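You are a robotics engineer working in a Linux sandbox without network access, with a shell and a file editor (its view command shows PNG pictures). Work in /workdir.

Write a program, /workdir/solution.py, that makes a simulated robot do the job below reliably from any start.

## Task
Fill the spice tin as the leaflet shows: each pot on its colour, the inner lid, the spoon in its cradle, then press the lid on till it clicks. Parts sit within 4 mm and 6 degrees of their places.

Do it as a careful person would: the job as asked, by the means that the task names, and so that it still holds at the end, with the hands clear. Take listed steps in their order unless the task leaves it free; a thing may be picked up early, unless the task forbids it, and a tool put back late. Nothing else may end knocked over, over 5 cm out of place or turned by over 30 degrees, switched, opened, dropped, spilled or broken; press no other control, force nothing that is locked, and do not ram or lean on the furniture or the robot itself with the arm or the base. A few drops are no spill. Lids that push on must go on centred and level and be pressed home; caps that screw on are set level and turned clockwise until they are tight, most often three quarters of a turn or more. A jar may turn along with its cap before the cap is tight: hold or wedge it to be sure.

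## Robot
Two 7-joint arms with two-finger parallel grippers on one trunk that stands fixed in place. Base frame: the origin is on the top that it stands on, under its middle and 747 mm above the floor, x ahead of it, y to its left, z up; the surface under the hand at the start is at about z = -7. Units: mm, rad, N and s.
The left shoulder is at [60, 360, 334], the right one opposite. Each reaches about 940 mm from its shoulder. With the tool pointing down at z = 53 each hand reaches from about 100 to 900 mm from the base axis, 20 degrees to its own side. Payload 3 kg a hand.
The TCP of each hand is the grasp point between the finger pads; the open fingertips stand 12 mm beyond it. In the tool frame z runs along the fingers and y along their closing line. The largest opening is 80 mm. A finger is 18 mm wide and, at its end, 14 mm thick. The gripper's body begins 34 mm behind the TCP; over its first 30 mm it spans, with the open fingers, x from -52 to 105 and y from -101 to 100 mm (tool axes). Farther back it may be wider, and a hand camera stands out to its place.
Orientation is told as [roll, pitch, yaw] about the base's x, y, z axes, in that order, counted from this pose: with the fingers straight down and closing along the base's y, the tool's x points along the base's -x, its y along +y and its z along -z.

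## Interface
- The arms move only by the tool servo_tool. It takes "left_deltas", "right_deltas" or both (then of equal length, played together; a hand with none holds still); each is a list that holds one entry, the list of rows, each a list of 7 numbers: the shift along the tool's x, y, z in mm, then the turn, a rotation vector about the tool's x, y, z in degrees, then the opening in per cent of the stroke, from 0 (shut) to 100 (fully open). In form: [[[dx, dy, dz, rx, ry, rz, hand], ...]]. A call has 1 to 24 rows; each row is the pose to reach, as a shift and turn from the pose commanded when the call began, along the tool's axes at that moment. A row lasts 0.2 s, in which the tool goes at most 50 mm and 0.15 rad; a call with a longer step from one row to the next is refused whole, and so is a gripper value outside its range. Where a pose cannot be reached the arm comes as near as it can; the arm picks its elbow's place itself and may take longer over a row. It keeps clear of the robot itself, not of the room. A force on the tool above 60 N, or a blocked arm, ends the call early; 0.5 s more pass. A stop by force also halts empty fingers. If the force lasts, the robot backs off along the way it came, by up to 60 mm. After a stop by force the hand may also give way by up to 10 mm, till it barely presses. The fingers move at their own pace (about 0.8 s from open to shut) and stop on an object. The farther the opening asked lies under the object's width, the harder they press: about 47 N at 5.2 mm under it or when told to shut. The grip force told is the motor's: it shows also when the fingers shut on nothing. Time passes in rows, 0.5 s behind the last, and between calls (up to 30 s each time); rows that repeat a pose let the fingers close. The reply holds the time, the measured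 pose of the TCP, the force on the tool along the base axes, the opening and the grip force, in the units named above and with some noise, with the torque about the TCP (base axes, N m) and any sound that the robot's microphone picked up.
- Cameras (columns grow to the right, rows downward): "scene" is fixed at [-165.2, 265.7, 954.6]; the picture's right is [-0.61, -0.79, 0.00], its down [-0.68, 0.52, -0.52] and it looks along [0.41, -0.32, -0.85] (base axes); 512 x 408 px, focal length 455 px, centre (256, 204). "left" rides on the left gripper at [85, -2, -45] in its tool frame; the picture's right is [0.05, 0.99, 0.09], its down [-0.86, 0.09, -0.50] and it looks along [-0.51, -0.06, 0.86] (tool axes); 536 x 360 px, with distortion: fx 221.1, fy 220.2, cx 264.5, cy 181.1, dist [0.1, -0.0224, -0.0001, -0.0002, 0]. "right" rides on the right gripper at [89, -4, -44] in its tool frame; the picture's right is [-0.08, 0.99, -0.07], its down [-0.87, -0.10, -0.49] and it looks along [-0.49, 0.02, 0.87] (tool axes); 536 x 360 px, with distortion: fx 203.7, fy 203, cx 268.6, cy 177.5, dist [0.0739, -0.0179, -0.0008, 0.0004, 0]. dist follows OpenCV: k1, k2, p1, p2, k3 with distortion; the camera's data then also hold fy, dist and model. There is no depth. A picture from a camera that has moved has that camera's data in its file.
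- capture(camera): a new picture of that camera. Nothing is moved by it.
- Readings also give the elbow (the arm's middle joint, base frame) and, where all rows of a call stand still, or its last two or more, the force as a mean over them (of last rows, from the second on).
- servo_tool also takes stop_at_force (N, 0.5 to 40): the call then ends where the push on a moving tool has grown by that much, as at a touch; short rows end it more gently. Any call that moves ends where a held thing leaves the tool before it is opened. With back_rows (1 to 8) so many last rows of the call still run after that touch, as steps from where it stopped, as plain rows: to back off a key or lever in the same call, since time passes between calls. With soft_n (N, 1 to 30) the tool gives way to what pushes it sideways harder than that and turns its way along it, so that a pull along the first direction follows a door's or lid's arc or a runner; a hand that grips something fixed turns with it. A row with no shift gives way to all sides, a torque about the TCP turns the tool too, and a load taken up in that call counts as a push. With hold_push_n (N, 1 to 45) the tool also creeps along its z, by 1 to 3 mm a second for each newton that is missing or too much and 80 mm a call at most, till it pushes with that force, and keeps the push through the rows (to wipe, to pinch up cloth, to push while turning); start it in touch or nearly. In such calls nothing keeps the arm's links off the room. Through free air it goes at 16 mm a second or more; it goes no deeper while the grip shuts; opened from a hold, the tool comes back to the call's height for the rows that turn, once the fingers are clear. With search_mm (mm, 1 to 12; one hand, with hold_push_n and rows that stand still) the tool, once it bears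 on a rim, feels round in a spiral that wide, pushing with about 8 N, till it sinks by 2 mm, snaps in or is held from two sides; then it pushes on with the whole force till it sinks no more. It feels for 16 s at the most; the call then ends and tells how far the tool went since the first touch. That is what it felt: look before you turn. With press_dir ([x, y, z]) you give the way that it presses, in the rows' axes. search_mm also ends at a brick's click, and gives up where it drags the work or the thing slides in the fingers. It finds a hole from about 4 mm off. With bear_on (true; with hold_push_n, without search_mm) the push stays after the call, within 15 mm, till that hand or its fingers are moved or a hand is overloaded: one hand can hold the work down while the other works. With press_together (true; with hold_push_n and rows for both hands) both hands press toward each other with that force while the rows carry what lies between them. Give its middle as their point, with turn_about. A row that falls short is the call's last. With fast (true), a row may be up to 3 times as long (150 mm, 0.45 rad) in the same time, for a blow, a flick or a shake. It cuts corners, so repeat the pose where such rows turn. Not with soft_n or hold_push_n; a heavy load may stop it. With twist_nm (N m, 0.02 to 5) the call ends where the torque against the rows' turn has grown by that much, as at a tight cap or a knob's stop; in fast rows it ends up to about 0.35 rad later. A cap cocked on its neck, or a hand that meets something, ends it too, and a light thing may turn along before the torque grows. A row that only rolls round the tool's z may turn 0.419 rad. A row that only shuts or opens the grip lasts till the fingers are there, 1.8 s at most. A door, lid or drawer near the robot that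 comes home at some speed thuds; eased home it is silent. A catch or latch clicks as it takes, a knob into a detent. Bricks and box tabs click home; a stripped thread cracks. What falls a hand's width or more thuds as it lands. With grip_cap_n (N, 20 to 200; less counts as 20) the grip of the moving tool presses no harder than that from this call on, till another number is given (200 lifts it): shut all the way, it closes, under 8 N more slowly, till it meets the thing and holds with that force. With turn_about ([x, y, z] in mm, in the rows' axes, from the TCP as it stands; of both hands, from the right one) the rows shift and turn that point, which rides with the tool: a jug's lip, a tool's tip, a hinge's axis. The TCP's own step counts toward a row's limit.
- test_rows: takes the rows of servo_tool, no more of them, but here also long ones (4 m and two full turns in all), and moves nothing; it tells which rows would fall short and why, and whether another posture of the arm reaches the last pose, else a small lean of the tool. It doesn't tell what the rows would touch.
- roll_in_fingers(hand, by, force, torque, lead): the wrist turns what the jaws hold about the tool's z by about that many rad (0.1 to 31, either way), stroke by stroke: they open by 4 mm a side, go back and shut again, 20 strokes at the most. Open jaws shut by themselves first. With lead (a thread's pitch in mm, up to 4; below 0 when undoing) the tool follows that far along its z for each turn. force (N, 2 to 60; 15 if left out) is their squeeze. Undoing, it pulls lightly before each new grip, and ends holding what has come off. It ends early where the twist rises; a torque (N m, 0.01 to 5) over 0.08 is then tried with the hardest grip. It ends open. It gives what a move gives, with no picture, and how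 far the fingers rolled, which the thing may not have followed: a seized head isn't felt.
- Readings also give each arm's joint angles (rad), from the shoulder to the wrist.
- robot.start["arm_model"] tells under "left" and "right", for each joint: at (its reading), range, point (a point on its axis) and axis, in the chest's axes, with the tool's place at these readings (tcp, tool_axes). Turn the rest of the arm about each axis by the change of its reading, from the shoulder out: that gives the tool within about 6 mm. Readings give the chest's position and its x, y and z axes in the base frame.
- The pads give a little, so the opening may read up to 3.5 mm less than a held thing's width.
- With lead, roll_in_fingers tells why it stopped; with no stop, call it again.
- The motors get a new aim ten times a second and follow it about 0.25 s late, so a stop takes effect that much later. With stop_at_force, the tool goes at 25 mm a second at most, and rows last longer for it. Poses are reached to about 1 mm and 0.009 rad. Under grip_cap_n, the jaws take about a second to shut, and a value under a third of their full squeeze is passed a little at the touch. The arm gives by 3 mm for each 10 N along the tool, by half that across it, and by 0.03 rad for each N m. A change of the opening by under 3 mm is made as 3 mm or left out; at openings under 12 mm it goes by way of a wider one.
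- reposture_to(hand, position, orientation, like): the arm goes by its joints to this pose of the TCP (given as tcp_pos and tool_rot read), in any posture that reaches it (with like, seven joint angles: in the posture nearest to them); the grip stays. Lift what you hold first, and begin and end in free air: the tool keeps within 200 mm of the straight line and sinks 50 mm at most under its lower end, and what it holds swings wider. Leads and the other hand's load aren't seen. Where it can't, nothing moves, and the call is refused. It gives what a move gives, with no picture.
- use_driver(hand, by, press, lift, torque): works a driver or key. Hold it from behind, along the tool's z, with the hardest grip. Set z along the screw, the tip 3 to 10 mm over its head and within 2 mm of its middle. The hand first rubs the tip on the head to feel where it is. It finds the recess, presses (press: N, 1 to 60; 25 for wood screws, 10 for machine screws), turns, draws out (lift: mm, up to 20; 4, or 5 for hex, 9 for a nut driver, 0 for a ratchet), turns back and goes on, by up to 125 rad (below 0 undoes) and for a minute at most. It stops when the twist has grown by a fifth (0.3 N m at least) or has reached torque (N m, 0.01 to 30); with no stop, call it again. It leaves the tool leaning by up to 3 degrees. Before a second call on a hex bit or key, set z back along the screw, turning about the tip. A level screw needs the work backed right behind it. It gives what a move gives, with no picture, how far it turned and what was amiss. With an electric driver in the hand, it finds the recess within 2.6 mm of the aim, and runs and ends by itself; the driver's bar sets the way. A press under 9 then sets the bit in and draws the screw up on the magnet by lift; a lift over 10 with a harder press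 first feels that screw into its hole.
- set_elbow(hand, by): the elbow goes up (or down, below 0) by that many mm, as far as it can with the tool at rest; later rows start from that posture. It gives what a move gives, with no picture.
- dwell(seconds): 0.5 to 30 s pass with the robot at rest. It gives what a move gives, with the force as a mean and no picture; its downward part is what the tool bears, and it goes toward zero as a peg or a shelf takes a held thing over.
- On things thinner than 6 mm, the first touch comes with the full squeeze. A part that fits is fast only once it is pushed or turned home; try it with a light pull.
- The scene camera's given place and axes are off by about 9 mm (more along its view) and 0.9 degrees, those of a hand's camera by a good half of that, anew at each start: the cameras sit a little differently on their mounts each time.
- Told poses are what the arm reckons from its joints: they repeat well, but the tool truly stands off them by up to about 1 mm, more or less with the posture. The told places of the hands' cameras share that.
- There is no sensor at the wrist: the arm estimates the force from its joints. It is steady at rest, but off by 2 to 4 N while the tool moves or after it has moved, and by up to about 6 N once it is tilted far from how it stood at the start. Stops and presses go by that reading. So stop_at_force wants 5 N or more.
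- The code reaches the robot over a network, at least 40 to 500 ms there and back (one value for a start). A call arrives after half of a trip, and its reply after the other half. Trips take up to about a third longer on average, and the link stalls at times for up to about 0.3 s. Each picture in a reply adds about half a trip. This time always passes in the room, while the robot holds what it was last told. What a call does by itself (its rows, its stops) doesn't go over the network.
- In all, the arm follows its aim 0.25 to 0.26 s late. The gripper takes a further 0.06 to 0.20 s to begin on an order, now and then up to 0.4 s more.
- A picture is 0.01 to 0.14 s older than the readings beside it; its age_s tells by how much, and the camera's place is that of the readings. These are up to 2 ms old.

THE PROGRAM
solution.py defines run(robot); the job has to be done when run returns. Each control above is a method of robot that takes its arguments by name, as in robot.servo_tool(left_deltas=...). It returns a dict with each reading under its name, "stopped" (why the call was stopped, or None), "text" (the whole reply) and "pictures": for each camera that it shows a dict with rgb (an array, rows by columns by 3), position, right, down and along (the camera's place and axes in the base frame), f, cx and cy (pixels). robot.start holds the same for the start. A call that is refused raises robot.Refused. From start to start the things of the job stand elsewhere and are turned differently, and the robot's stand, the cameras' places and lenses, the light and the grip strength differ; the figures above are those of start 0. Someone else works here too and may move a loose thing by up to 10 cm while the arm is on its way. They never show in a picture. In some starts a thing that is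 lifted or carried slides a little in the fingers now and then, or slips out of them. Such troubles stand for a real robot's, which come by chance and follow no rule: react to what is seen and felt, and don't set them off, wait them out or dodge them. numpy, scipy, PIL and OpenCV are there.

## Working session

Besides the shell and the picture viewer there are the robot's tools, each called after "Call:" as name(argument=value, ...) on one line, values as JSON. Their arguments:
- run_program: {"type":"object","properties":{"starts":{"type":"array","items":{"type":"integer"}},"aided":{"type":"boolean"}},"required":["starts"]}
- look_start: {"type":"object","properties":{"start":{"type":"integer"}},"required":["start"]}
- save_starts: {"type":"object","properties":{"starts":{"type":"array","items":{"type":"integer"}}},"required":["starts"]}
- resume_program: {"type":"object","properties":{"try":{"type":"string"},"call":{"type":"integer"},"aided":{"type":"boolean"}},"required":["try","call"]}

Start 0 reads:
clock: 0.0
left_tcp_pos: [474.7, 263.6, 337.1]
left_tool_rot: [0.0, 0.0, 0.002]
left_force: [0.0, 0.0, 0.0]
left_torque: [0.0, 0.0, 0.0]
left_opening: 80.0
left_grip_force: 0.1
left_joint angles: [0.119, -0.374, 0.103, 2.449, 0.044, 1.065, 0.195]
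left_elbow: [20.0, 356.0, 657.9]
right_tcp_pos: [548.1, -190.8, 270.2]
right_tool_rot: [0.0, 0.0, 0.0]
right_force: [0.0, 0.0, 0.0]
right_torque: [0.0, 0.0, 0.0]
right_opening: 80.0
right_grip_force: 0.0
right_joint angles: [0.241, -0.019, 0.093, 2.262, 0.002, 0.899, 0.332]
right_elbow: [132.0, -334.0, 652.0]
chest position: [-0.0, -0.0, 333.9]
chest axes: [[1.0, 0.0, 0.0], [0.0, 1.0, 0.0], [0.0, 0.0, 1.0]]
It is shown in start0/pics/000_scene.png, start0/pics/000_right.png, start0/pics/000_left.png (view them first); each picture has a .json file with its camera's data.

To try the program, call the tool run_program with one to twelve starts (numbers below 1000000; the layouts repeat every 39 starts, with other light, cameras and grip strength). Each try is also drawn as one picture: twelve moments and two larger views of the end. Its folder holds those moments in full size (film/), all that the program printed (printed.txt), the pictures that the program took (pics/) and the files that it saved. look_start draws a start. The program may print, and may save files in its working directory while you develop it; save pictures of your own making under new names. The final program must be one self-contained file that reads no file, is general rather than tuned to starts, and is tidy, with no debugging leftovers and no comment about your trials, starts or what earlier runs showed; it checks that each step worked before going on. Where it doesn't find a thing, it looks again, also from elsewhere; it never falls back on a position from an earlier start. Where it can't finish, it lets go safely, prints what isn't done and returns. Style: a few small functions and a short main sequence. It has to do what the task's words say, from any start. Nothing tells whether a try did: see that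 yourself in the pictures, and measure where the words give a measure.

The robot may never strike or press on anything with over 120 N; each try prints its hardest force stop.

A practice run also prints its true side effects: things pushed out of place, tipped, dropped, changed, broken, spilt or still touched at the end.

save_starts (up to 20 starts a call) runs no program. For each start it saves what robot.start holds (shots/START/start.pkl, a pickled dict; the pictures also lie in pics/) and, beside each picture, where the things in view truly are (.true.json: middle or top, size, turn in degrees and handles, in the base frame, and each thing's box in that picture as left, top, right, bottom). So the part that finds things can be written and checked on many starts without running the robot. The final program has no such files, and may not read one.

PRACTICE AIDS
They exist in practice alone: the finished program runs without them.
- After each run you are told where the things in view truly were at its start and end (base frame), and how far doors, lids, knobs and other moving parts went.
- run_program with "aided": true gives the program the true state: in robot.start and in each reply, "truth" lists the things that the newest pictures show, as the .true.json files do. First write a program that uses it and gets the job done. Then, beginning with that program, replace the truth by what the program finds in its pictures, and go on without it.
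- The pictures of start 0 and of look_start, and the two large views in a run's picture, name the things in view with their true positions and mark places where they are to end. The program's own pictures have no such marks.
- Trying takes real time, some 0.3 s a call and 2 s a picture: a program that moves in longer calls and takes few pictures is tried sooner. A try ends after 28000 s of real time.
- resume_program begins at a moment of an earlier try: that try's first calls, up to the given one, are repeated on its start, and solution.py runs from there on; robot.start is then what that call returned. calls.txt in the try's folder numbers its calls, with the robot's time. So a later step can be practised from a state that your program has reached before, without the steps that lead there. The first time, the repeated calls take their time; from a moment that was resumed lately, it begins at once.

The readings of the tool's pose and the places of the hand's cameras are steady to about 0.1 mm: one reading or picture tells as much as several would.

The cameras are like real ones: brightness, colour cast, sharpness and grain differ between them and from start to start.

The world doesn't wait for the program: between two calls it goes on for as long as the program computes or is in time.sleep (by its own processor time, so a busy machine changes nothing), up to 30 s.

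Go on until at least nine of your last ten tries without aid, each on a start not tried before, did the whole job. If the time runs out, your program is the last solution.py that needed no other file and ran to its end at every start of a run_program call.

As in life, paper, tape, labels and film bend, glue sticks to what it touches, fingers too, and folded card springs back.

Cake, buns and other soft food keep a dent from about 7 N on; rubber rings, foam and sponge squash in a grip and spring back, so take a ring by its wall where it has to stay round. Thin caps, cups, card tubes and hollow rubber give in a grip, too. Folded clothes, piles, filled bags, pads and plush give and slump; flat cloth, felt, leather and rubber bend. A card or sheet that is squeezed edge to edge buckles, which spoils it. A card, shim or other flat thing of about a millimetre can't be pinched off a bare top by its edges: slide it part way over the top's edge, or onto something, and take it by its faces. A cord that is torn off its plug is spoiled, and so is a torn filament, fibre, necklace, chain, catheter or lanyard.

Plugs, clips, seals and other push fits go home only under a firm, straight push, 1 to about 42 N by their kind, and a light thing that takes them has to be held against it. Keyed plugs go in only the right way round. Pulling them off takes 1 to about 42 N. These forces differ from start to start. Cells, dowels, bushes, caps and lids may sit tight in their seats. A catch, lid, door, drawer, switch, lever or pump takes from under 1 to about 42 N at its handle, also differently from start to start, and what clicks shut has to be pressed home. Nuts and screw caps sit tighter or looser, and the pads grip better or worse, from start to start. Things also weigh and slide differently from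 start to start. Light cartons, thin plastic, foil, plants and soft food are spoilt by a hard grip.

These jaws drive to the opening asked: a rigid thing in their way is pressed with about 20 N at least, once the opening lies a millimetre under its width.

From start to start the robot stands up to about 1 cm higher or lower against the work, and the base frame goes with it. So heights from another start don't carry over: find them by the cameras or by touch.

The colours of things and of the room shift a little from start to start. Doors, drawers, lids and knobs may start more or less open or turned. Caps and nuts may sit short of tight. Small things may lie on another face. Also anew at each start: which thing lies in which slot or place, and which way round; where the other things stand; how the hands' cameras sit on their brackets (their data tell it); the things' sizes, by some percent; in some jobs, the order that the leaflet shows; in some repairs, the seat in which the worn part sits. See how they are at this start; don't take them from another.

```bash
cd /workdir && ls -laR . | head -50 && for f in start0/pics/*.json; do echo $f; cat $f; echo; done; nproc; python3 -c "import cv2, scipy, numpy; print(cv2.__version__, scipy.__version__, numpy.__version__)"
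```

```text
.:
total 16
drwxr-xr-x  4 agent agent 4096 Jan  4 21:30 .
drwxr-xr-x 22 root  root  4096 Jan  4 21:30 ..
drwxr-xr-x  2 agent agent 4096 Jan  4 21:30 pics
drwxr-xr-x  3 agent agent 4096 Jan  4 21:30 start0

./pics:
total 8
drwxr-xr-x 2 agent agent 4096 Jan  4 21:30 .
drwxr-xr-x 4 agent agent 4096 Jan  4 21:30 ..

./start0:
total 12
drwxr-xr-x 3 agent agent 4096 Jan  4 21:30 .
drwxr-xr-x 4 agent agent 4096 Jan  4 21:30 ..
drwxr-xr-x 2 agent agent 4096 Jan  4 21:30 pics

./start0/pics:
total 904
drwxr-xr-x 2 agent agent   4096 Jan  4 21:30 .
drwxr-xr-x 3 agent agent   4096 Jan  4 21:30 ..
-rw-r--r-- 1 agent agent    273 Jan  1  1970 000_left.json
-rw-r--r-- 1 agent agent 283616 Jan  1  1970 000_left.png
-rw-r--r-- 1 agent agent    274 Jan  1  1970 000_right.json
-rw-r--r-- 1 agent agent 240851 Jan  1  1970 000_right.png
-rw-r--r-- 1 agent agent    196 Jan  1  1970 000_scene.json
-rw-r--r-- 1 agent agent 374878 Jan  1  1970 000_scene.png
start0/pics/000_left.json
{"position": [392.0, 260.7, 382.4], "right": [-0.0529, 0.9942, -0.094], "down": [0.8594, 0.0933, 0.5026], "along": [0.5084, -0.0543, -0.8594], "f": 221.1, "cx": 264.5, "cy": 181.1, "fy": 220.2, "dist": [0.1, -0.0224, -0.0001, -0.0002, 0], "model": "radial", "age_s": 0.048}
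start0/pics/000_right.json
{"position": [459.6, -195.7, 314.5], "right": [0.0755, 0.9949, 0.0671], "down": [0.8667, -0.0987, 0.489], "along": [0.4931, 0.0212, -0.8697], "f": 203.7, "cx": 268.6, "cy": 177.5, "fy": 203.0, "dist": [0.0739, -0.0179, -0.0008, 0.0004, 0], "model": "radial", "age_s": 0.033}
start0/pics/000_scene.json
{"position": [-165.2, 265.7, 954.6], "right": [-0.6088, -0.7933, 0.0], "down": [-0.6764, 0.5191, -0.5226], "along": [0.4146, -0.3182, -0.8526], "f": 455.3, "cx": 256.0, "cy": 204.0, "age_s": 0.06}
2
4.12.0 1.16.1 2.3.5
```

View /workdir/start0/pics/000_scene.png

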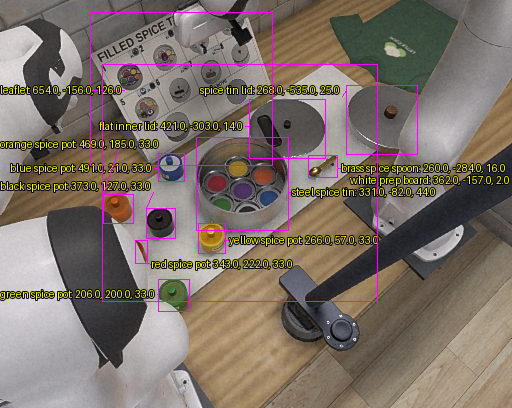

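View /workdir/start0/pics/000_right.png

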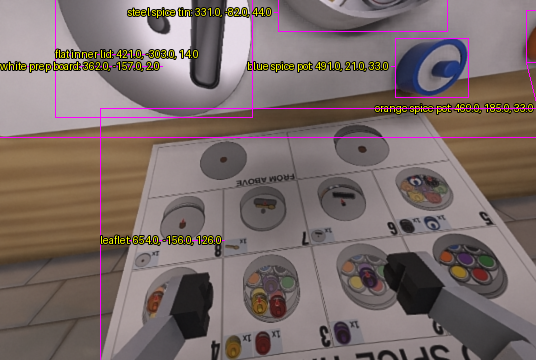

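View /workdir/start0/pics/000_left.png

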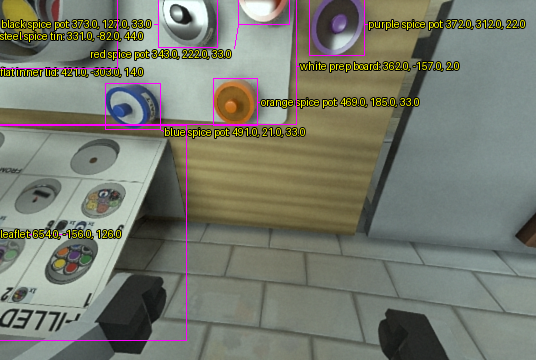

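Call:
save_starts(starts=[0,1,2,3,4,5,6,7,8,9,10,11,12,13,14,15,16,17,18,19])

```text
shots/0: start.pkl, pics/000_scene.true.json, pics/000_right.true.json, pics/000_left.true.json
shots/1: start.pkl, pics/000_scene.true.json, pics/000_right.true.json, pics/000_left.true.json
shots/2: start.pkl, pics/000_scene.true.json, pics/000_right.true.json, pics/000_left.true.json
shots/3: start.pkl, pics/000_scene.true.json, pics/000_right.true.json, pics/000_left.true.json
shots/4: start.pkl, pics/000_scene.true.json, pics/000_right.true.json, pics/000_left.true.json
shots/5: start.pkl, pics/000_scene.true.json, pics/000_right.true.json, pics/000_left.true.json
shots/6: start.pkl, pics/000_scene.true.json, pics/000_right.true.json, pics/000_left.true.json
shots/7: start.pkl, pics/000_scene.true.json, pics/000_right.true.json, pics/000_left.true.json
shots/8: start.pkl, pics/000_scene.true.json, pics/000_right.true.json, pics/000_left.true.json
shots/9: start.pkl, pics/000_scene.true.json, pics/000_right.true.json, pics/000_left.true.json
shots/10: start.pkl, pics/000_scene.true.json, pics/000_right.true.json, pics/000_left.true.json
shots/11: start.pkl, pics/000_scene.true.json, pics/000_right.true.json, pics/000_left.true.json
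shots/12: start.pkl, pics/000_scene.true.json, pics/000_right.true.json, pics/000_left.true.json
shots/13: start.pkl, pics/000_scene.true.json, pics/000_right.true.json, pics/000_left.true.json
shots/14: start.pkl, pics/000_scene.true.json, pics/000_right.true.json, pics/000_left.true.json
shots/15: start.pkl, pics/000_scene.true.json, pics/000_right.true.json, pics/000_left.true.json
shots/16: start.pkl, pics/000_scene.true.json, pics/000_right.true.json, pics/000_left.true.json
shots/17: start.pkl, pics/000_scene.true.json, pics/000_right.true.json, pics/000_left.true.json
shots/18: start.pkl, pics/000_scene.true.json, pics/000_right.true.json, pics/000_left.true.json
shots/19: start.pkl, pics/000_scene.true.json, pics/000_right.true.json, pics/000_left.true.json
```

Call:
look_start(start=1)

```text
clock: 0.0
left_tcp_pos: [436.6, 319.2, 345.2]
left_tool_rot: [0.0, 0.0, 0.0]
left_force: [0.0, 0.0, 0.0]
left_torque: [0.0, 0.0, 0.0]
left_opening: 80.0
left_grip_force: 0.0
left_joint angles: [0.017, -0.536, 0.082, 2.562, 0.047, 1.115, 0.07]
left_elbow: [-31.1, 355.0, 647.8]
right_tcp_pos: [543.2, -59.4, 281.5]
right_tool_rot: [0.0, 0.0, -0.001]
right_force: [0.0, 0.0, 0.0]
right_torque: [0.0, 0.0, 0.0]
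right_opening: 80.0
right_grip_force: 0.0
right_joint angles: [0.531, 0.115, 0.026, 2.059, -0.003, 0.967, 0.56]
right_elbow: [160.9, -298.0, 639.1]
chest position: [-0.1, -0.0, 334.0]
chest axes: [[1.0, 0.0, 0.0], [0.0, 1.0, 0.0], [0.0, 0.0, 1.0]]
head pan, tilt: [-0.201, 1.134]
pictures: runs/002_start1/pics/000_scene.png, runs/002_start1/pics/000_right.png, runs/002_start1/pics/000_left.png
```

Call:
save_starts(starts=[20,21,22,23,24,25,26,27,28,29,30,31,32,33,34,35,36,37,38,39])

```text
shots/20: start.pkl, pics/000_scene.true.json, pics/000_right.true.json, pics/000_left.true.json
shots/21: start.pkl, pics/000_scene.true.json, pics/000_right.true.json, pics/000_left.true.json
shots/22: start.pkl, pics/000_scene.true.json, pics/000_right.true.json, pics/000_left.true.json
shots/23: start.pkl, pics/000_scene.true.json, pics/000_right.true.json, pics/000_left.true.json
shots/24: start.pkl, pics/000_scene.true.json, pics/000_right.true.json, pics/000_left.true.json
shots/25: start.pkl, pics/000_scene.true.json, pics/000_right.true.json, pics/000_left.true.json
shots/26: start.pkl, pics/000_scene.true.json, pics/000_right.true.json, pics/000_left.true.json
shots/27: start.pkl, pics/000_scene.true.json, pics/000_right.true.json, pics/000_left.true.json
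shots/28: start.pkl, pics/000_scene.true.json, pics/000_right.true.json, pics/000_left.true.json
shots/29: start.pkl, pics/000_scene.true.json, pics/000_right.true.json, pics/000_left.true.json
shots/30: start.pkl, pics/000_scene.true.json, pics/000_right.true.json, pics/000_left.true.json
shots/31: start.pkl, pics/000_scene.true.json, pics/000_right.true.json, pics/000_left.true.json
shots/32: start.pkl, pics/000_scene.true.json, pics/000_right.true.json, pics/000_left.true.json
shots/33: start.pkl, pics/000_scene.true.json, pics/000_right.true.json, pics/000_left.true.json
shots/34: start.pkl, pics/000_scene.true.json, pics/000_right.true.json, pics/000_left.true.json
shots/35: start.pkl, pics/000_scene.true.json, pics/000_right.true.json, pics/000_left.true.json
shots/36: start.pkl, pics/000_scene.true.json, pics/000_right.true.json, pics/000_left.true.json
shots/37: start.pkl, pics/000_scene.true.json, pics/000_right.true.json, pics/000_left.true.json
shots/38: start.pkl, pics/000_scene.true.json, pics/000_right.true.json, pics/000_left.true.json
shots/39: start.pkl, pics/000_scene.true.json, pics/000_right.true.json, pics/000_left.true.json
```

```bash
cd /workdir && ls shots/0 shots/0/pics && python3 -c "
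import json,pickle,numpy as np
print(json.dumps(json.load(open('shots/0/pics/000_scene.true.json')),indent=None))
s=pickle.load(open('shots/0/start.pkl','rb'))
def show(d,p=''):
    for k,v in d.items():
        if isinstance(v,dict): print(p,k,':'); show(v,p+'  ')
        elif isinstance(v,np.ndarray): print(p,k,v.shape,v.dtype, v if v.size<10 else '')
        else: print(p,k,repr(v))
show(s)
"
```

```text
shots/0:
pics
start.pkl

shots/0/pics:
000_left.json
000_left.png
000_left.true.json
000_right.json
000_right.png
000_right.true.json
000_scene.json
000_scene.png
000_scene.true.json
{"time_s": 0.0, "things": [{"name": "yellow spice pot", "centre": [266.0, 57.0, 33.0], "size": [59.0, 59.0, 57.0], "yaw": -82.0, "tilt": 0, "foot_top_z": [5.0, 62.0], "box": [198, 223, 225, 253]}, {"name": "red spice pot", "centre": [343.0, 222.0, 33.0], "size": [59.0, 59.0, 57.0], "yaw": 108.0, "tilt": 0, "foot_top_z": [5.0, 62.0], "box": [135, 240, 147, 263]}, {"name": "green spice pot", "centre": [206.0, 200.0, 33.0], "size": [59.0, 59.0, 57.0], "yaw": -145.0, "tilt": 0, "foot_top_z": [5.0, 62.0], "box": [158, 279, 189, 311]}, {"name": "black spice pot", "centre": [373.0, 127.0, 33.0], "size": [59.0, 59.0, 57.0], "yaw": 120.0, "tilt": 0, "foot_top_z": [5.0, 62.0], "box": [146, 208, 175, 238]}, {"name": "blue spice pot", "centre": [491.0, 21.0, 33.0], "size": [59.0, 59.0, 57.0], "yaw": -176.0, "tilt": 0, "foot_top_z": [5.0, 62.0], "box": [158, 153, 184, 181]}, {"name": "orange spice pot", "centre": [469.0, 185.0, 33.0], "size": [59.0, 59.0, 57.0], "yaw": 12.0, "tilt": 0, "foot_top_z": [5.0, 62.0], "box": [103, 194, 133, 223]}, {"name": "purple spice pot", "centre": [372.0, 312.0, 22.0], "size": [59.0, 59.0, 57.0], "yaw": 144.0, "tilt": 0, "foot_top_z": [-7.0, 50.0]}, {"name": "flat inner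 lid", "centre": [421.0, -303.0, 14.0], "size": [207.0, 207.0, 20.0], "yaw": 163.0, "tilt": 0, "foot_top_z": [5.0, 24.0], "box": [249, 99, 325, 158]}, {"name": "brass spice spoon", "centre": [260.0, -284.0, 16.0], "size": [95.0, 26.0, 9.0], "yaw": -88.0, "tilt": 0, "foot_top_z": [11.0, 20.0], "box": [308, 155, 337, 177]}, {"name": "spice tin lid", "centre": [268.0, -535.0, 25.0], "size": [226.0, 226.0, 48.0], "yaw": 90.0, "tilt": 4, "foot_top_z": [-11.0, 61.0], "box": [346, 85, 417, 154]}, {"name": "leaflet", "centre": [654.0, -156.0, 126.0], "size": [420.0, 193.0, 265.0], "yaw": -88.0, "tilt": 0, "foot_top_z": [-7.0, 258.0], "box": [90, 12, 272, 165]}, {"name": "white prep board", "centre": [362.0, -157.0, 2.0], "size": [832.0, 318.0, 18.0], "yaw": -88.0, "tilt": 0, "foot_top_z": [-7.0, 11.0], "box": [102, 64, 377, 301]}, {"name": "steel spice tin", "centre": [331.0, -82.0, 44.0], "size": [216.0, 216.0, 80.0], "yaw": -88.0, "tilt": 0, "foot_top_z": [5.0, 84.0], "box": [196, 137, 288, 230]}]}
 stopped None
 text 'clock: 0.0\nleft_tcp_pos: [474.7, 263.6, 337.1]\nleft_tool_rot: [0.0, 0.0, 0.002]\nleft_force: [0.0, 0.0, 0.0]\nleft_torque: [0.0, 0.0, 0.0]\nleft_opening: 80.0\nleft_grip_force: 0.1\nleft_joint angles: [0.119, -0.374, 0.103, 2.449, 0.044, 1.065, 0.195]\nleft_elbow: [20.0, 356.0, 657.9]\nright_tcp_pos: [548.1, -190.8, 270.2]\nright_tool_rot: [0.0, 0.0, 0.0]\nright_force: [0.0, 0.0, 0.0]\nright_torque: [0.0, 0.0, 0.0]\nright_opening: 80.0\nright_grip_force: 0.0\nright_joint angles: [0.241, -0.019, 0.093, 2.262, 0.002, 0.899, 0.332]\nright_elbow: [132.0, -334.0, 652.0]\nchest position: [-0.0, -0.0, 333.9]\nchest axes: [[1.0, 0.0, 0.0], [0.0, 1.0, 0.0], [0.0, 0.0, 1.0]]'
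 clock 0.0
 left_tcp_pos [474.7, 263.6, 337.1]
 left_tool_rot [0.0, 0.0, 0.002]
 left_force [0.0, 0.0, 0.0]
 left_torque [0.0, 0.0, 0.0]
 left_opening 80.0
 left_grip_force 0.1
 left_joint angles [0.119, -0.374, 0.103, 2.449, 0.044, 1.065, 0.195]
 left_elbow [20.0, 356.0, 657.9]
 right_tcp_pos [548.1, -190.8, 270.2]
 right_tool_rot [0.0, 0.0, 0.0]
 right_force [0.0, 0.0, 0.0]
 right_torque [0.0, 0.0, 0.0]
 right_opening 80.0
 right_grip_force 0.0
 right_joint angles [0.241, -0.019, 0.093, 2.262, 0.002, 0.899, 0.332]
 right_elbow [132.0, -334.0, 652.0]
 chest position [-0.0, -0.0, 333.9]
 chest axes [[1.0, 0.0, 0.0], [0.0, 1.0, 0.0], [0.0, 0.0, 1.0]]
 pictures :
   scene :
     position (3,) float64 [-165.2  265.7  954.6]
     right (3,) float64 [-0.6088 -0.7933  0.    ]
     down (3,) float64 [-0.6764  0.5191 -0.5226]
     along (3,) float64 [ 0.4146 -0.3182 -0.8526]
     f 455.3
     cx 256.0
     cy 204.0
     age_s 0.06
     rgb (408, 512, 3) uint8 
   right :
     position (3,) float64 [ 459.6 -195.7  314.5]
     right (3,) float64 [0.0755 0.9949 0.0671]
     down (3,) float64 [ 0.8667 -0.0987  0.489 ]
     along (3,) float64 [ 0.4931  0.0212 -0.8697]
     f 203.7
     cx 268.6
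     cy 177.5
     fy 203.0
     dist (5,) float64 [ 0.0739 -0.0179 -0.0008  0.0004  0.    ]
     model 'radial'
     age_s 0.033
     rgb (360, 536, 3) uint8 
   left :
     position (3,) float64 [392.  260.7 382.4]
     right (3,) float64 [-0.0529  0.9942 -0.094 ]
     down (3,) float64 [0.8594 0.0933 0.5026]
     along (3,) float64 [ 0.5084 -0.0543 -0.8594]
     f 221.1
     cx 264.5
     cy 181.1
     fy 220.2
     dist (5,) float64 [ 0.1    -0.0224 -0.0001 -0.0002  0.    ]
     model 'radial'
     age_s 0.048
     rgb (360, 536, 3) uint8 
 arm_model :
   left :
     at [0.11851, -0.3735, 0.10228, 2.44887, 0.04294, 1.06517, 0.19495]
     range [[-2.86234, 2.86234], [-1.72788, 1.72788], [-2.86234, 2.86234], [0.10472, 3.03687], [-2.86234, 2.86234], [-0.57596, 3.12414], [-3.64774, 2.07694]]
     point [[60.0, 360.0, 0.0], [60.0, 360.0, 0.0], [-54.5, 373.6, 294.3], [20.4, 356.2, 324.2], [388.6, 280.6, 210.2], [388.6, 280.6, 210.2], [474.9, 263.7, 103.1]]
     axis [[0.0, 0.0, -1.0], [0.1183, 0.993, 0.0], [0.3623, -0.0432, -0.9311], [0.2121, 0.9766, 0.0372], [-0.8584, 0.1679, 0.4847], [0.1918, 0.9814, -0.0004], [0.0005, 0.0003, 1.0]]
     slides [False, False, False, False, False, False, False]
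     tcp [474.8, 263.7, 3.1]
     tool_axes [[-1.0, -0.0019, 0.0005], [-0.0019, 1.0, -0.0003], [-0.0005, -0.0003, -1.0]]
   right :
     at [0.24155, -0.01868, 0.0918, 2.26125, 0.00227, 0.8985, 0.33214]
     range [[-2.86234, 2.86234], [-1.72788, 1.72788], [-2.86234, 2.86234], [0.10472, 3.03687], [-2.86234, 2.86234], [-0.57596, 3.12414], [-3.64774, 2.07694]]
     point [[60.0, -360.0, 0.0], [60.0, -360.0, 0.0], [54.3, -361.4, 316.0], [132.2, -334.4, 317.5], [464.8, -219.5, 143.0], [464.8, -219.5, 143.0], [548.0, -190.8, 36.1]]
     axis [[0.0, 0.0, 1.0], [-0.2393, 0.9709, 0.0], [-0.0181, -0.0045, 0.9998], [-0.3273, 0.9449, -0.0017], [0.7399, 0.2552, -0.6225], [-0.326, 0.9454, 0.0], [0.0003, 0.0001, -1.0]]
     slides [False, False, False, False, False, False, False]
     tcp [548.1, -190.8, -63.9]
     tool_axes [[-1.0, 0.0, -0.0003], [0.0, 1.0, 0.0001], [0.0003, 0.0001, -1.0]]
```

View /workdir/runs/002_start1/pics/000_scene.png

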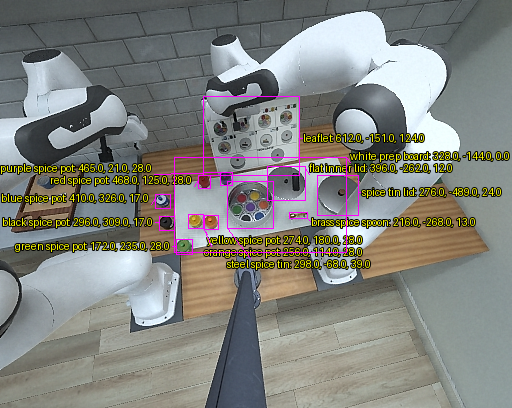

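```bash
cd /workdir && mkdir -p tmp && cat > tab.py <<'E'
import json,pickle,numpy as np,cv2
def truth(i):
    T={}
    for c in ['scene','left','right']:
        for t in json.load(open(f'shots/{i}/pics/000_{c}.true.json'))['things']: T[t['name']]=t
    return T
if __name__=='__main__':
  for i in range(40):
    T=truth(i); s=pickle.load(open(f'shots/{i}/start.pkl','rb'))
    sc=s['pictures']['scene']
    f=lambda n:(' '.join('%d'%v for v in T[n]['centre'])+'|'+' '.join('%d'%v for v in T[n]['size'])+'|y%d t%d'%(T[n]['yaw'],T[n]['tilt'])) if n in T else '-'
    print(i,'cam',sc['position'].round(),sc['f'],sc['rgb'].shape[:2],'TIN',f('steel spice tin'),'IN',f('flat inner lid'),'SP',f('brass spice spoon'),'LID',f('spice tin lid'))
    ex=[n for n in T if 'pot' not in n and n not in('steel spice tin','flat inner lid','brass spice spoon','spice tin lid','leaflet','white prep board')]
    if ex: print('   extra',ex)
E
python3 tab.py
python3 - <<'E'
import cv2,numpy as np
for k in range(4):
    ims=[cv2.resize(cv2.imread(f'/workdir/shots/{i}/pics/000_scene.png'),(512,408)) for i in range(k*12,min(40,k*12+12))]
    while len(ims)%4: ims.append(ims[0]*0)
    cv2.imwrite(f'/workdir/tmp/m{k}.png',np.vstack([np.hstack(ims[j:j+4]) for j in range(0,len(ims),4)]))
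E
```

```text
0 cam [-165.  266.  955.] 455.3 (408, 512) TIN 331 -82 44|216 216 80|y-88 t0 IN 421 -303 14|207 207 20|y163 t0 SP 260 -284 16|95 26 9|y-88 t0 LID 268 -535 25|226 226 48|y90 t4
1 cam [-95. -13. 879.] 208.9 (408, 512) TIN 298 -68 39|195 195 72|y-90 t0 IN 396 -262 12|187 187 18|y-13 t0 SP 216 -268 13|86 23 8|y-90 t0 LID 276 -489 24|204 204 43|y-178 t0
2 cam [  26.  -71. 1114.] 560.5 (408, 512) TIN 293 -61 45|200 200 74|y-87 t0 IN 412 -259 17|191 191 18|y141 t0 SP 225 -260 19|88 24 8|y-87 t0 LID 287 -456 30|209 209 44|y-126 t0
3 cam [-386.  805.  662.] 477.2 (408, 512) TIN - IN 432 186 14|203 203 20|y64 t0 SP - LID 247 -93 24|221 221 47|y-43 t4
4 cam [-624. 1693. 1049.] 560.5 (408, 512) TIN 312 -98 42|216 216 80|y-95 t0 IN 399 -309 12|207 207 20|y-47 t0 SP 210 -290 13|95 26 9|y-95 t0 LID 189 -564 23|226 226 47|y-178 t4
5 cam [  99.   39. 1092.] 450.2 (408, 512) TIN 345 161 47|192 192 71|y-95 t0 IN 422 -40 20|184 184 18|y17 t0 SP 245 -29 22|85 23 8|y-95 t0 LID 260 -221 33|201 201 42|y-100 t0
6 cam [ -70.  -70. 1474.] 560.5 (408, 512) TIN 348 -40 36|188 188 70|y-92 t0 IN 438 -216 10|181 181 17|y-63 t0 SP 261 -233 12|83 23 8|y-92 t0 LID 289 -526 20|197 197 41|y-1 t5
7 cam [-136. 1388.  793.] 560.5 (408, 512) TIN - IN 353 -307 16|199 199 19|y127 t0 SP - LID 223 -594 27|217 217 46|y134 t4
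8 cam [ 100. -834.  770.] 457.6 (408, 512) TIN 338 -8 49|205 205 76|y-85 t0 IN 467 -196 20|197 197 19|y61 t0 SP 298 -210 19|90 25 8|y81 t5 LID 335 -388 33|214 214 45|y-128 t0
9 cam [  74.  191. 1109.] 524.8 (408, 512) TIN 331 -28 44|191 191 71|y-90 t0 IN 424 -246 18|183 183 18|y-132 t0 SP 250 -229 19|84 23 8|y-90 t0 LID 292 -430 30|200 200 42|y148 t0
10 cam [-316. 1530.  726.] 560.5 (408, 512) TIN 331 8 43|196 196 73|y-89 t0 IN 418 -204 16|188 188 18|y-10 t0 SP - LID 276 -429 28|205 205 43|y66 t1
11 cam [  49.  103. 1168.] 560.5 (408, 512) TIN 316 -91 46|198 198 73|y-93 t0 IN 415 -306 19|190 190 18|y6 t0 SP 224 -286 20|87 24 8|y-93 t0 LID 229 -564 29|207 207 44|y159 t5
12 cam [  74.  113. 1090.] 483.1 (408, 512) TIN 331 -38 44|207 207 77|y-89 t0 IN 441 -230 15|199 199 19|y97 t0 SP 256 -236 16|91 25 8|y-89 t0 LID 311 -421 28|217 217 46|y30 t0
13 cam [ -55. -819.  883.] 481.3 (408, 512) TIN 324 -78 47|208 208 77|y-91 t0 IN 397 -290 18|200 200 19|y-109 t0 SP 237 -285 20|92 25 8|y-91 t0 LID 287 -569 32|218 218 46|y113 t0
14 cam [  14.   21. 1091.] 466.5 (408, 512) TIN - IN 437 -258 20|192 192 19|y10 t0 SP 261 -250 22|88 24 8|y-83 t0 LID 326 -469 33|209 209 44|y-32 t0
15 cam [-42. 864. 873.] 480.5 (408, 512) TIN 302 319 47|202 202 75|y-88 t0 IN 430 138 19|194 194 19|y-171 t0 SP 227 121 20|89 24 8|y-88 t0 LID 211 -103 29|212 212 45|y-44 t5
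16 cam [-618. 1840.  855.] 560.5 (408, 512) TIN 324 -58 40|187 187 69|y-86 t0 IN 458 -246 14|179 179 17|y63 t0 SP 255 -282 16|82 22 7|y99 t0 LID 295 -543 25|196 196 41|y-44 t6
17 cam [  60. -107. 1148.] 503.7 (408, 512) TIN - IN 412 -262 17|179 179 17|y81 t0 SP 235 -268 19|82 22 7|y-92 t0 LID -
18 cam [-116. -112. 1121.] 560.5 (408, 512) TIN 337 -74 44|197 197 73|y-94 t0 IN 423 -283 17|189 189 18|y84 t0 SP 243 -263 19|87 24 8|y-94 t0 LID 262 -559 27|206 206 43|y38 t5
19 cam [  34. -851.  811.] 454.0 (408, 512) TIN 320 -39 36|187 187 69|y-85 t0 IN 407 -234 10|179 179 17|y165 t0 SP 255 -251 12|82 22 7|y-57 t0 LID 256 -485 20|195 195 41|y-177 t6
20 cam [  92. -914.  787.] 439.8 (408, 512) TIN 320 -48 45|199 199 74|y-83 t0 IN 421 -252 17|191 191 18|y133 t0 SP 266 -254 18|88 24 8|y-83 t0 LID 332 -542 27|208 208 44|y168 t4
21 cam [-162.  -96. 1488.] 549.8 (408, 512) TIN 299 -92 46|204 204 76|y-91 t0 IN 402 -291 17|196 196 19|y-157 t0 SP 217 -290 19|90 24 8|y-91 t0 LID 240 -582 27|213 213 45|y-139 t5
22 cam [-632. 1909.  879.] 560.5 (408, 512) TIN 302 -6 46|188 188 69|y-91 t0 IN 370 -224 20|180 180 17|y-179 t0 SP - LID 238 -479 29|196 196 41|y5 t5
23 cam [ -49.   40. 1088.] 560.5 (408, 512) TIN 259 -52 41|187 187 69|y-84 t0 IN 378 -258 15|180 180 17|y-121 t0 SP 200 -255 17|82 22 7|y-84 t0 LID 271 -553 26|196 196 41|y163 t5
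24 cam [-176.  841.  840.] 445.6 (408, 512) TIN 323 306 39|187 187 69|y-88 t0 IN 431 118 13|179 179 17|y69 t0 SP - LID 300 -173 25|195 195 41|y-178 t0
25 cam [  72.   42. 1160.] 560.5 (408, 512) TIN 333 -68 41|188 188 70|y-92 t0 IN 431 -265 15|181 181 17|y-7 t0 SP 244 -265 17|83 23 8|y-92 t0 LID 248 -521 25|197 197 41|y5 t6
26 cam [  52.  127. 1077.] 411.4 (408, 512) TIN - IN 442 -259 17|193 193 19|y89 t0 SP 250 -275 19|88 24 8|y-84 t0 LID 282 -541 27|210 210 44|y4 t5
27 cam [-123. -130.  975.] 490.9 (408, 512) TIN 306 429 45|210 210 78|y-91 t0 IN 418 227 16|201 201 19|y73 t0 SP 222 221 17|92 25 8|y-91 t0 LID 238 -32 28|219 219 46|y26 t5
28 cam [159. 830. 358.] 524.6 (408, 512) TIN - IN 455 -235 11|184 184 18|y79 t0 SP 253 -247 13|85 23 8|y90 t0 LID 311 -417 23|201 201 42|y33 t0
29 cam [   8.   70. 1125.] 507.2 (408, 512) TIN 332 190 47|202 202 75|y-90 t0 IN 430 -3 19|193 193 19|y95 t0 SP 249 -7 20|89 24 8|y-90 t0 LID 278 -184 32|211 211 44|y139 t0
30 cam [ -35.  100. 1120.] 493.0 (408, 512) TIN 327 -51 47|191 191 71|y-88 t0 IN 427 -286 20|183 183 18|y-119 t0 SP 254 -262 22|84 23 8|y-88 t0 LID 312 -479 32|200 200 42|y-127 t0
31 cam [-181. -384.  691.] 435.9 (408, 512) TIN 306 260 46|192 192 71|y-86 t0 IN 392 72 19|184 184 18|y-177 t0 SP 239 56 21|85 23 8|y-86 t0 LID 170 -114 29|201 201 42|y-175 t5
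32 cam [  12. -910.  742.] 477.9 (408, 512) TIN - IN 407 -247 13|181 181 17|y163 t0 SP 221 -273 15|83 23 8|y-87 t0 LID 308 -457 25|198 198 42|y31 t0
33 cam [112. 586. 759.] 530.5 (408, 512) TIN 330 -49 44|200 200 74|y-90 t0 IN 444 -255 16|192 192 19|y64 t0 SP 243 -251 18|88 24 8|y-119 t0 LID 304 -523 29|210 210 44|y-73 t0
34 cam [-129.  874.  869.] 466.7 (408, 512) TIN 350 342 43|203 203 75|y-92 t0 IN 439 123 15|195 195 19|y-130 t0 SP 260 143 16|89 24 8|y-92 t0 LID 249 -120 24|212 212 45|y-37 t5
35 cam [  65. -324.  921.] 405.9 (408, 512) TIN 295 349 44|189 189 70|y-89 t0 IN 398 135 18|181 181 18|y-168 t0 SP 217 150 19|83 23 8|y104 t0 LID 211 -100 27|198 198 42|y109 t5
36 cam [  47. -896.  734.] 431.6 (408, 512) TIN - IN 425 -244 12|181 181 17|y115 t0 SP 238 -264 14|83 23 8|y97 t0 LID 270 -500 23|197 197 42|y-176 t7
37 cam [  -8. -897.  789.] 387.4 (408, 512) TIN 310 -66 42|204 204 75|y-84 t0 IN 438 -265 13|195 195 19|y-115 t0 SP 230 -272 12|90 24 8|y-67 t5 LID 266 -545 23|213 213 45|y152 t4
38 cam [116. 756. 603.] 550.9 (408, 512) TIN 301 -82 43|205 205 76|y-95 t0 IN 347 -322 15|196 196 19|y179 t0 SP 198 -281 17|90 25 8|y85 t0 LID 229 -555 28|214 214 45|y-4 t0
39 cam [  46.  163. 1164.] 426.4 (408, 512) TIN 331 -82 44|216 216 80|y-88 t0 IN 421 -303 14|207 207 20|y163 t0 SP 260 -284 16|95 26 9|y-88 t0 LID 268 -535 25|226 226 48|y90 t4
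```

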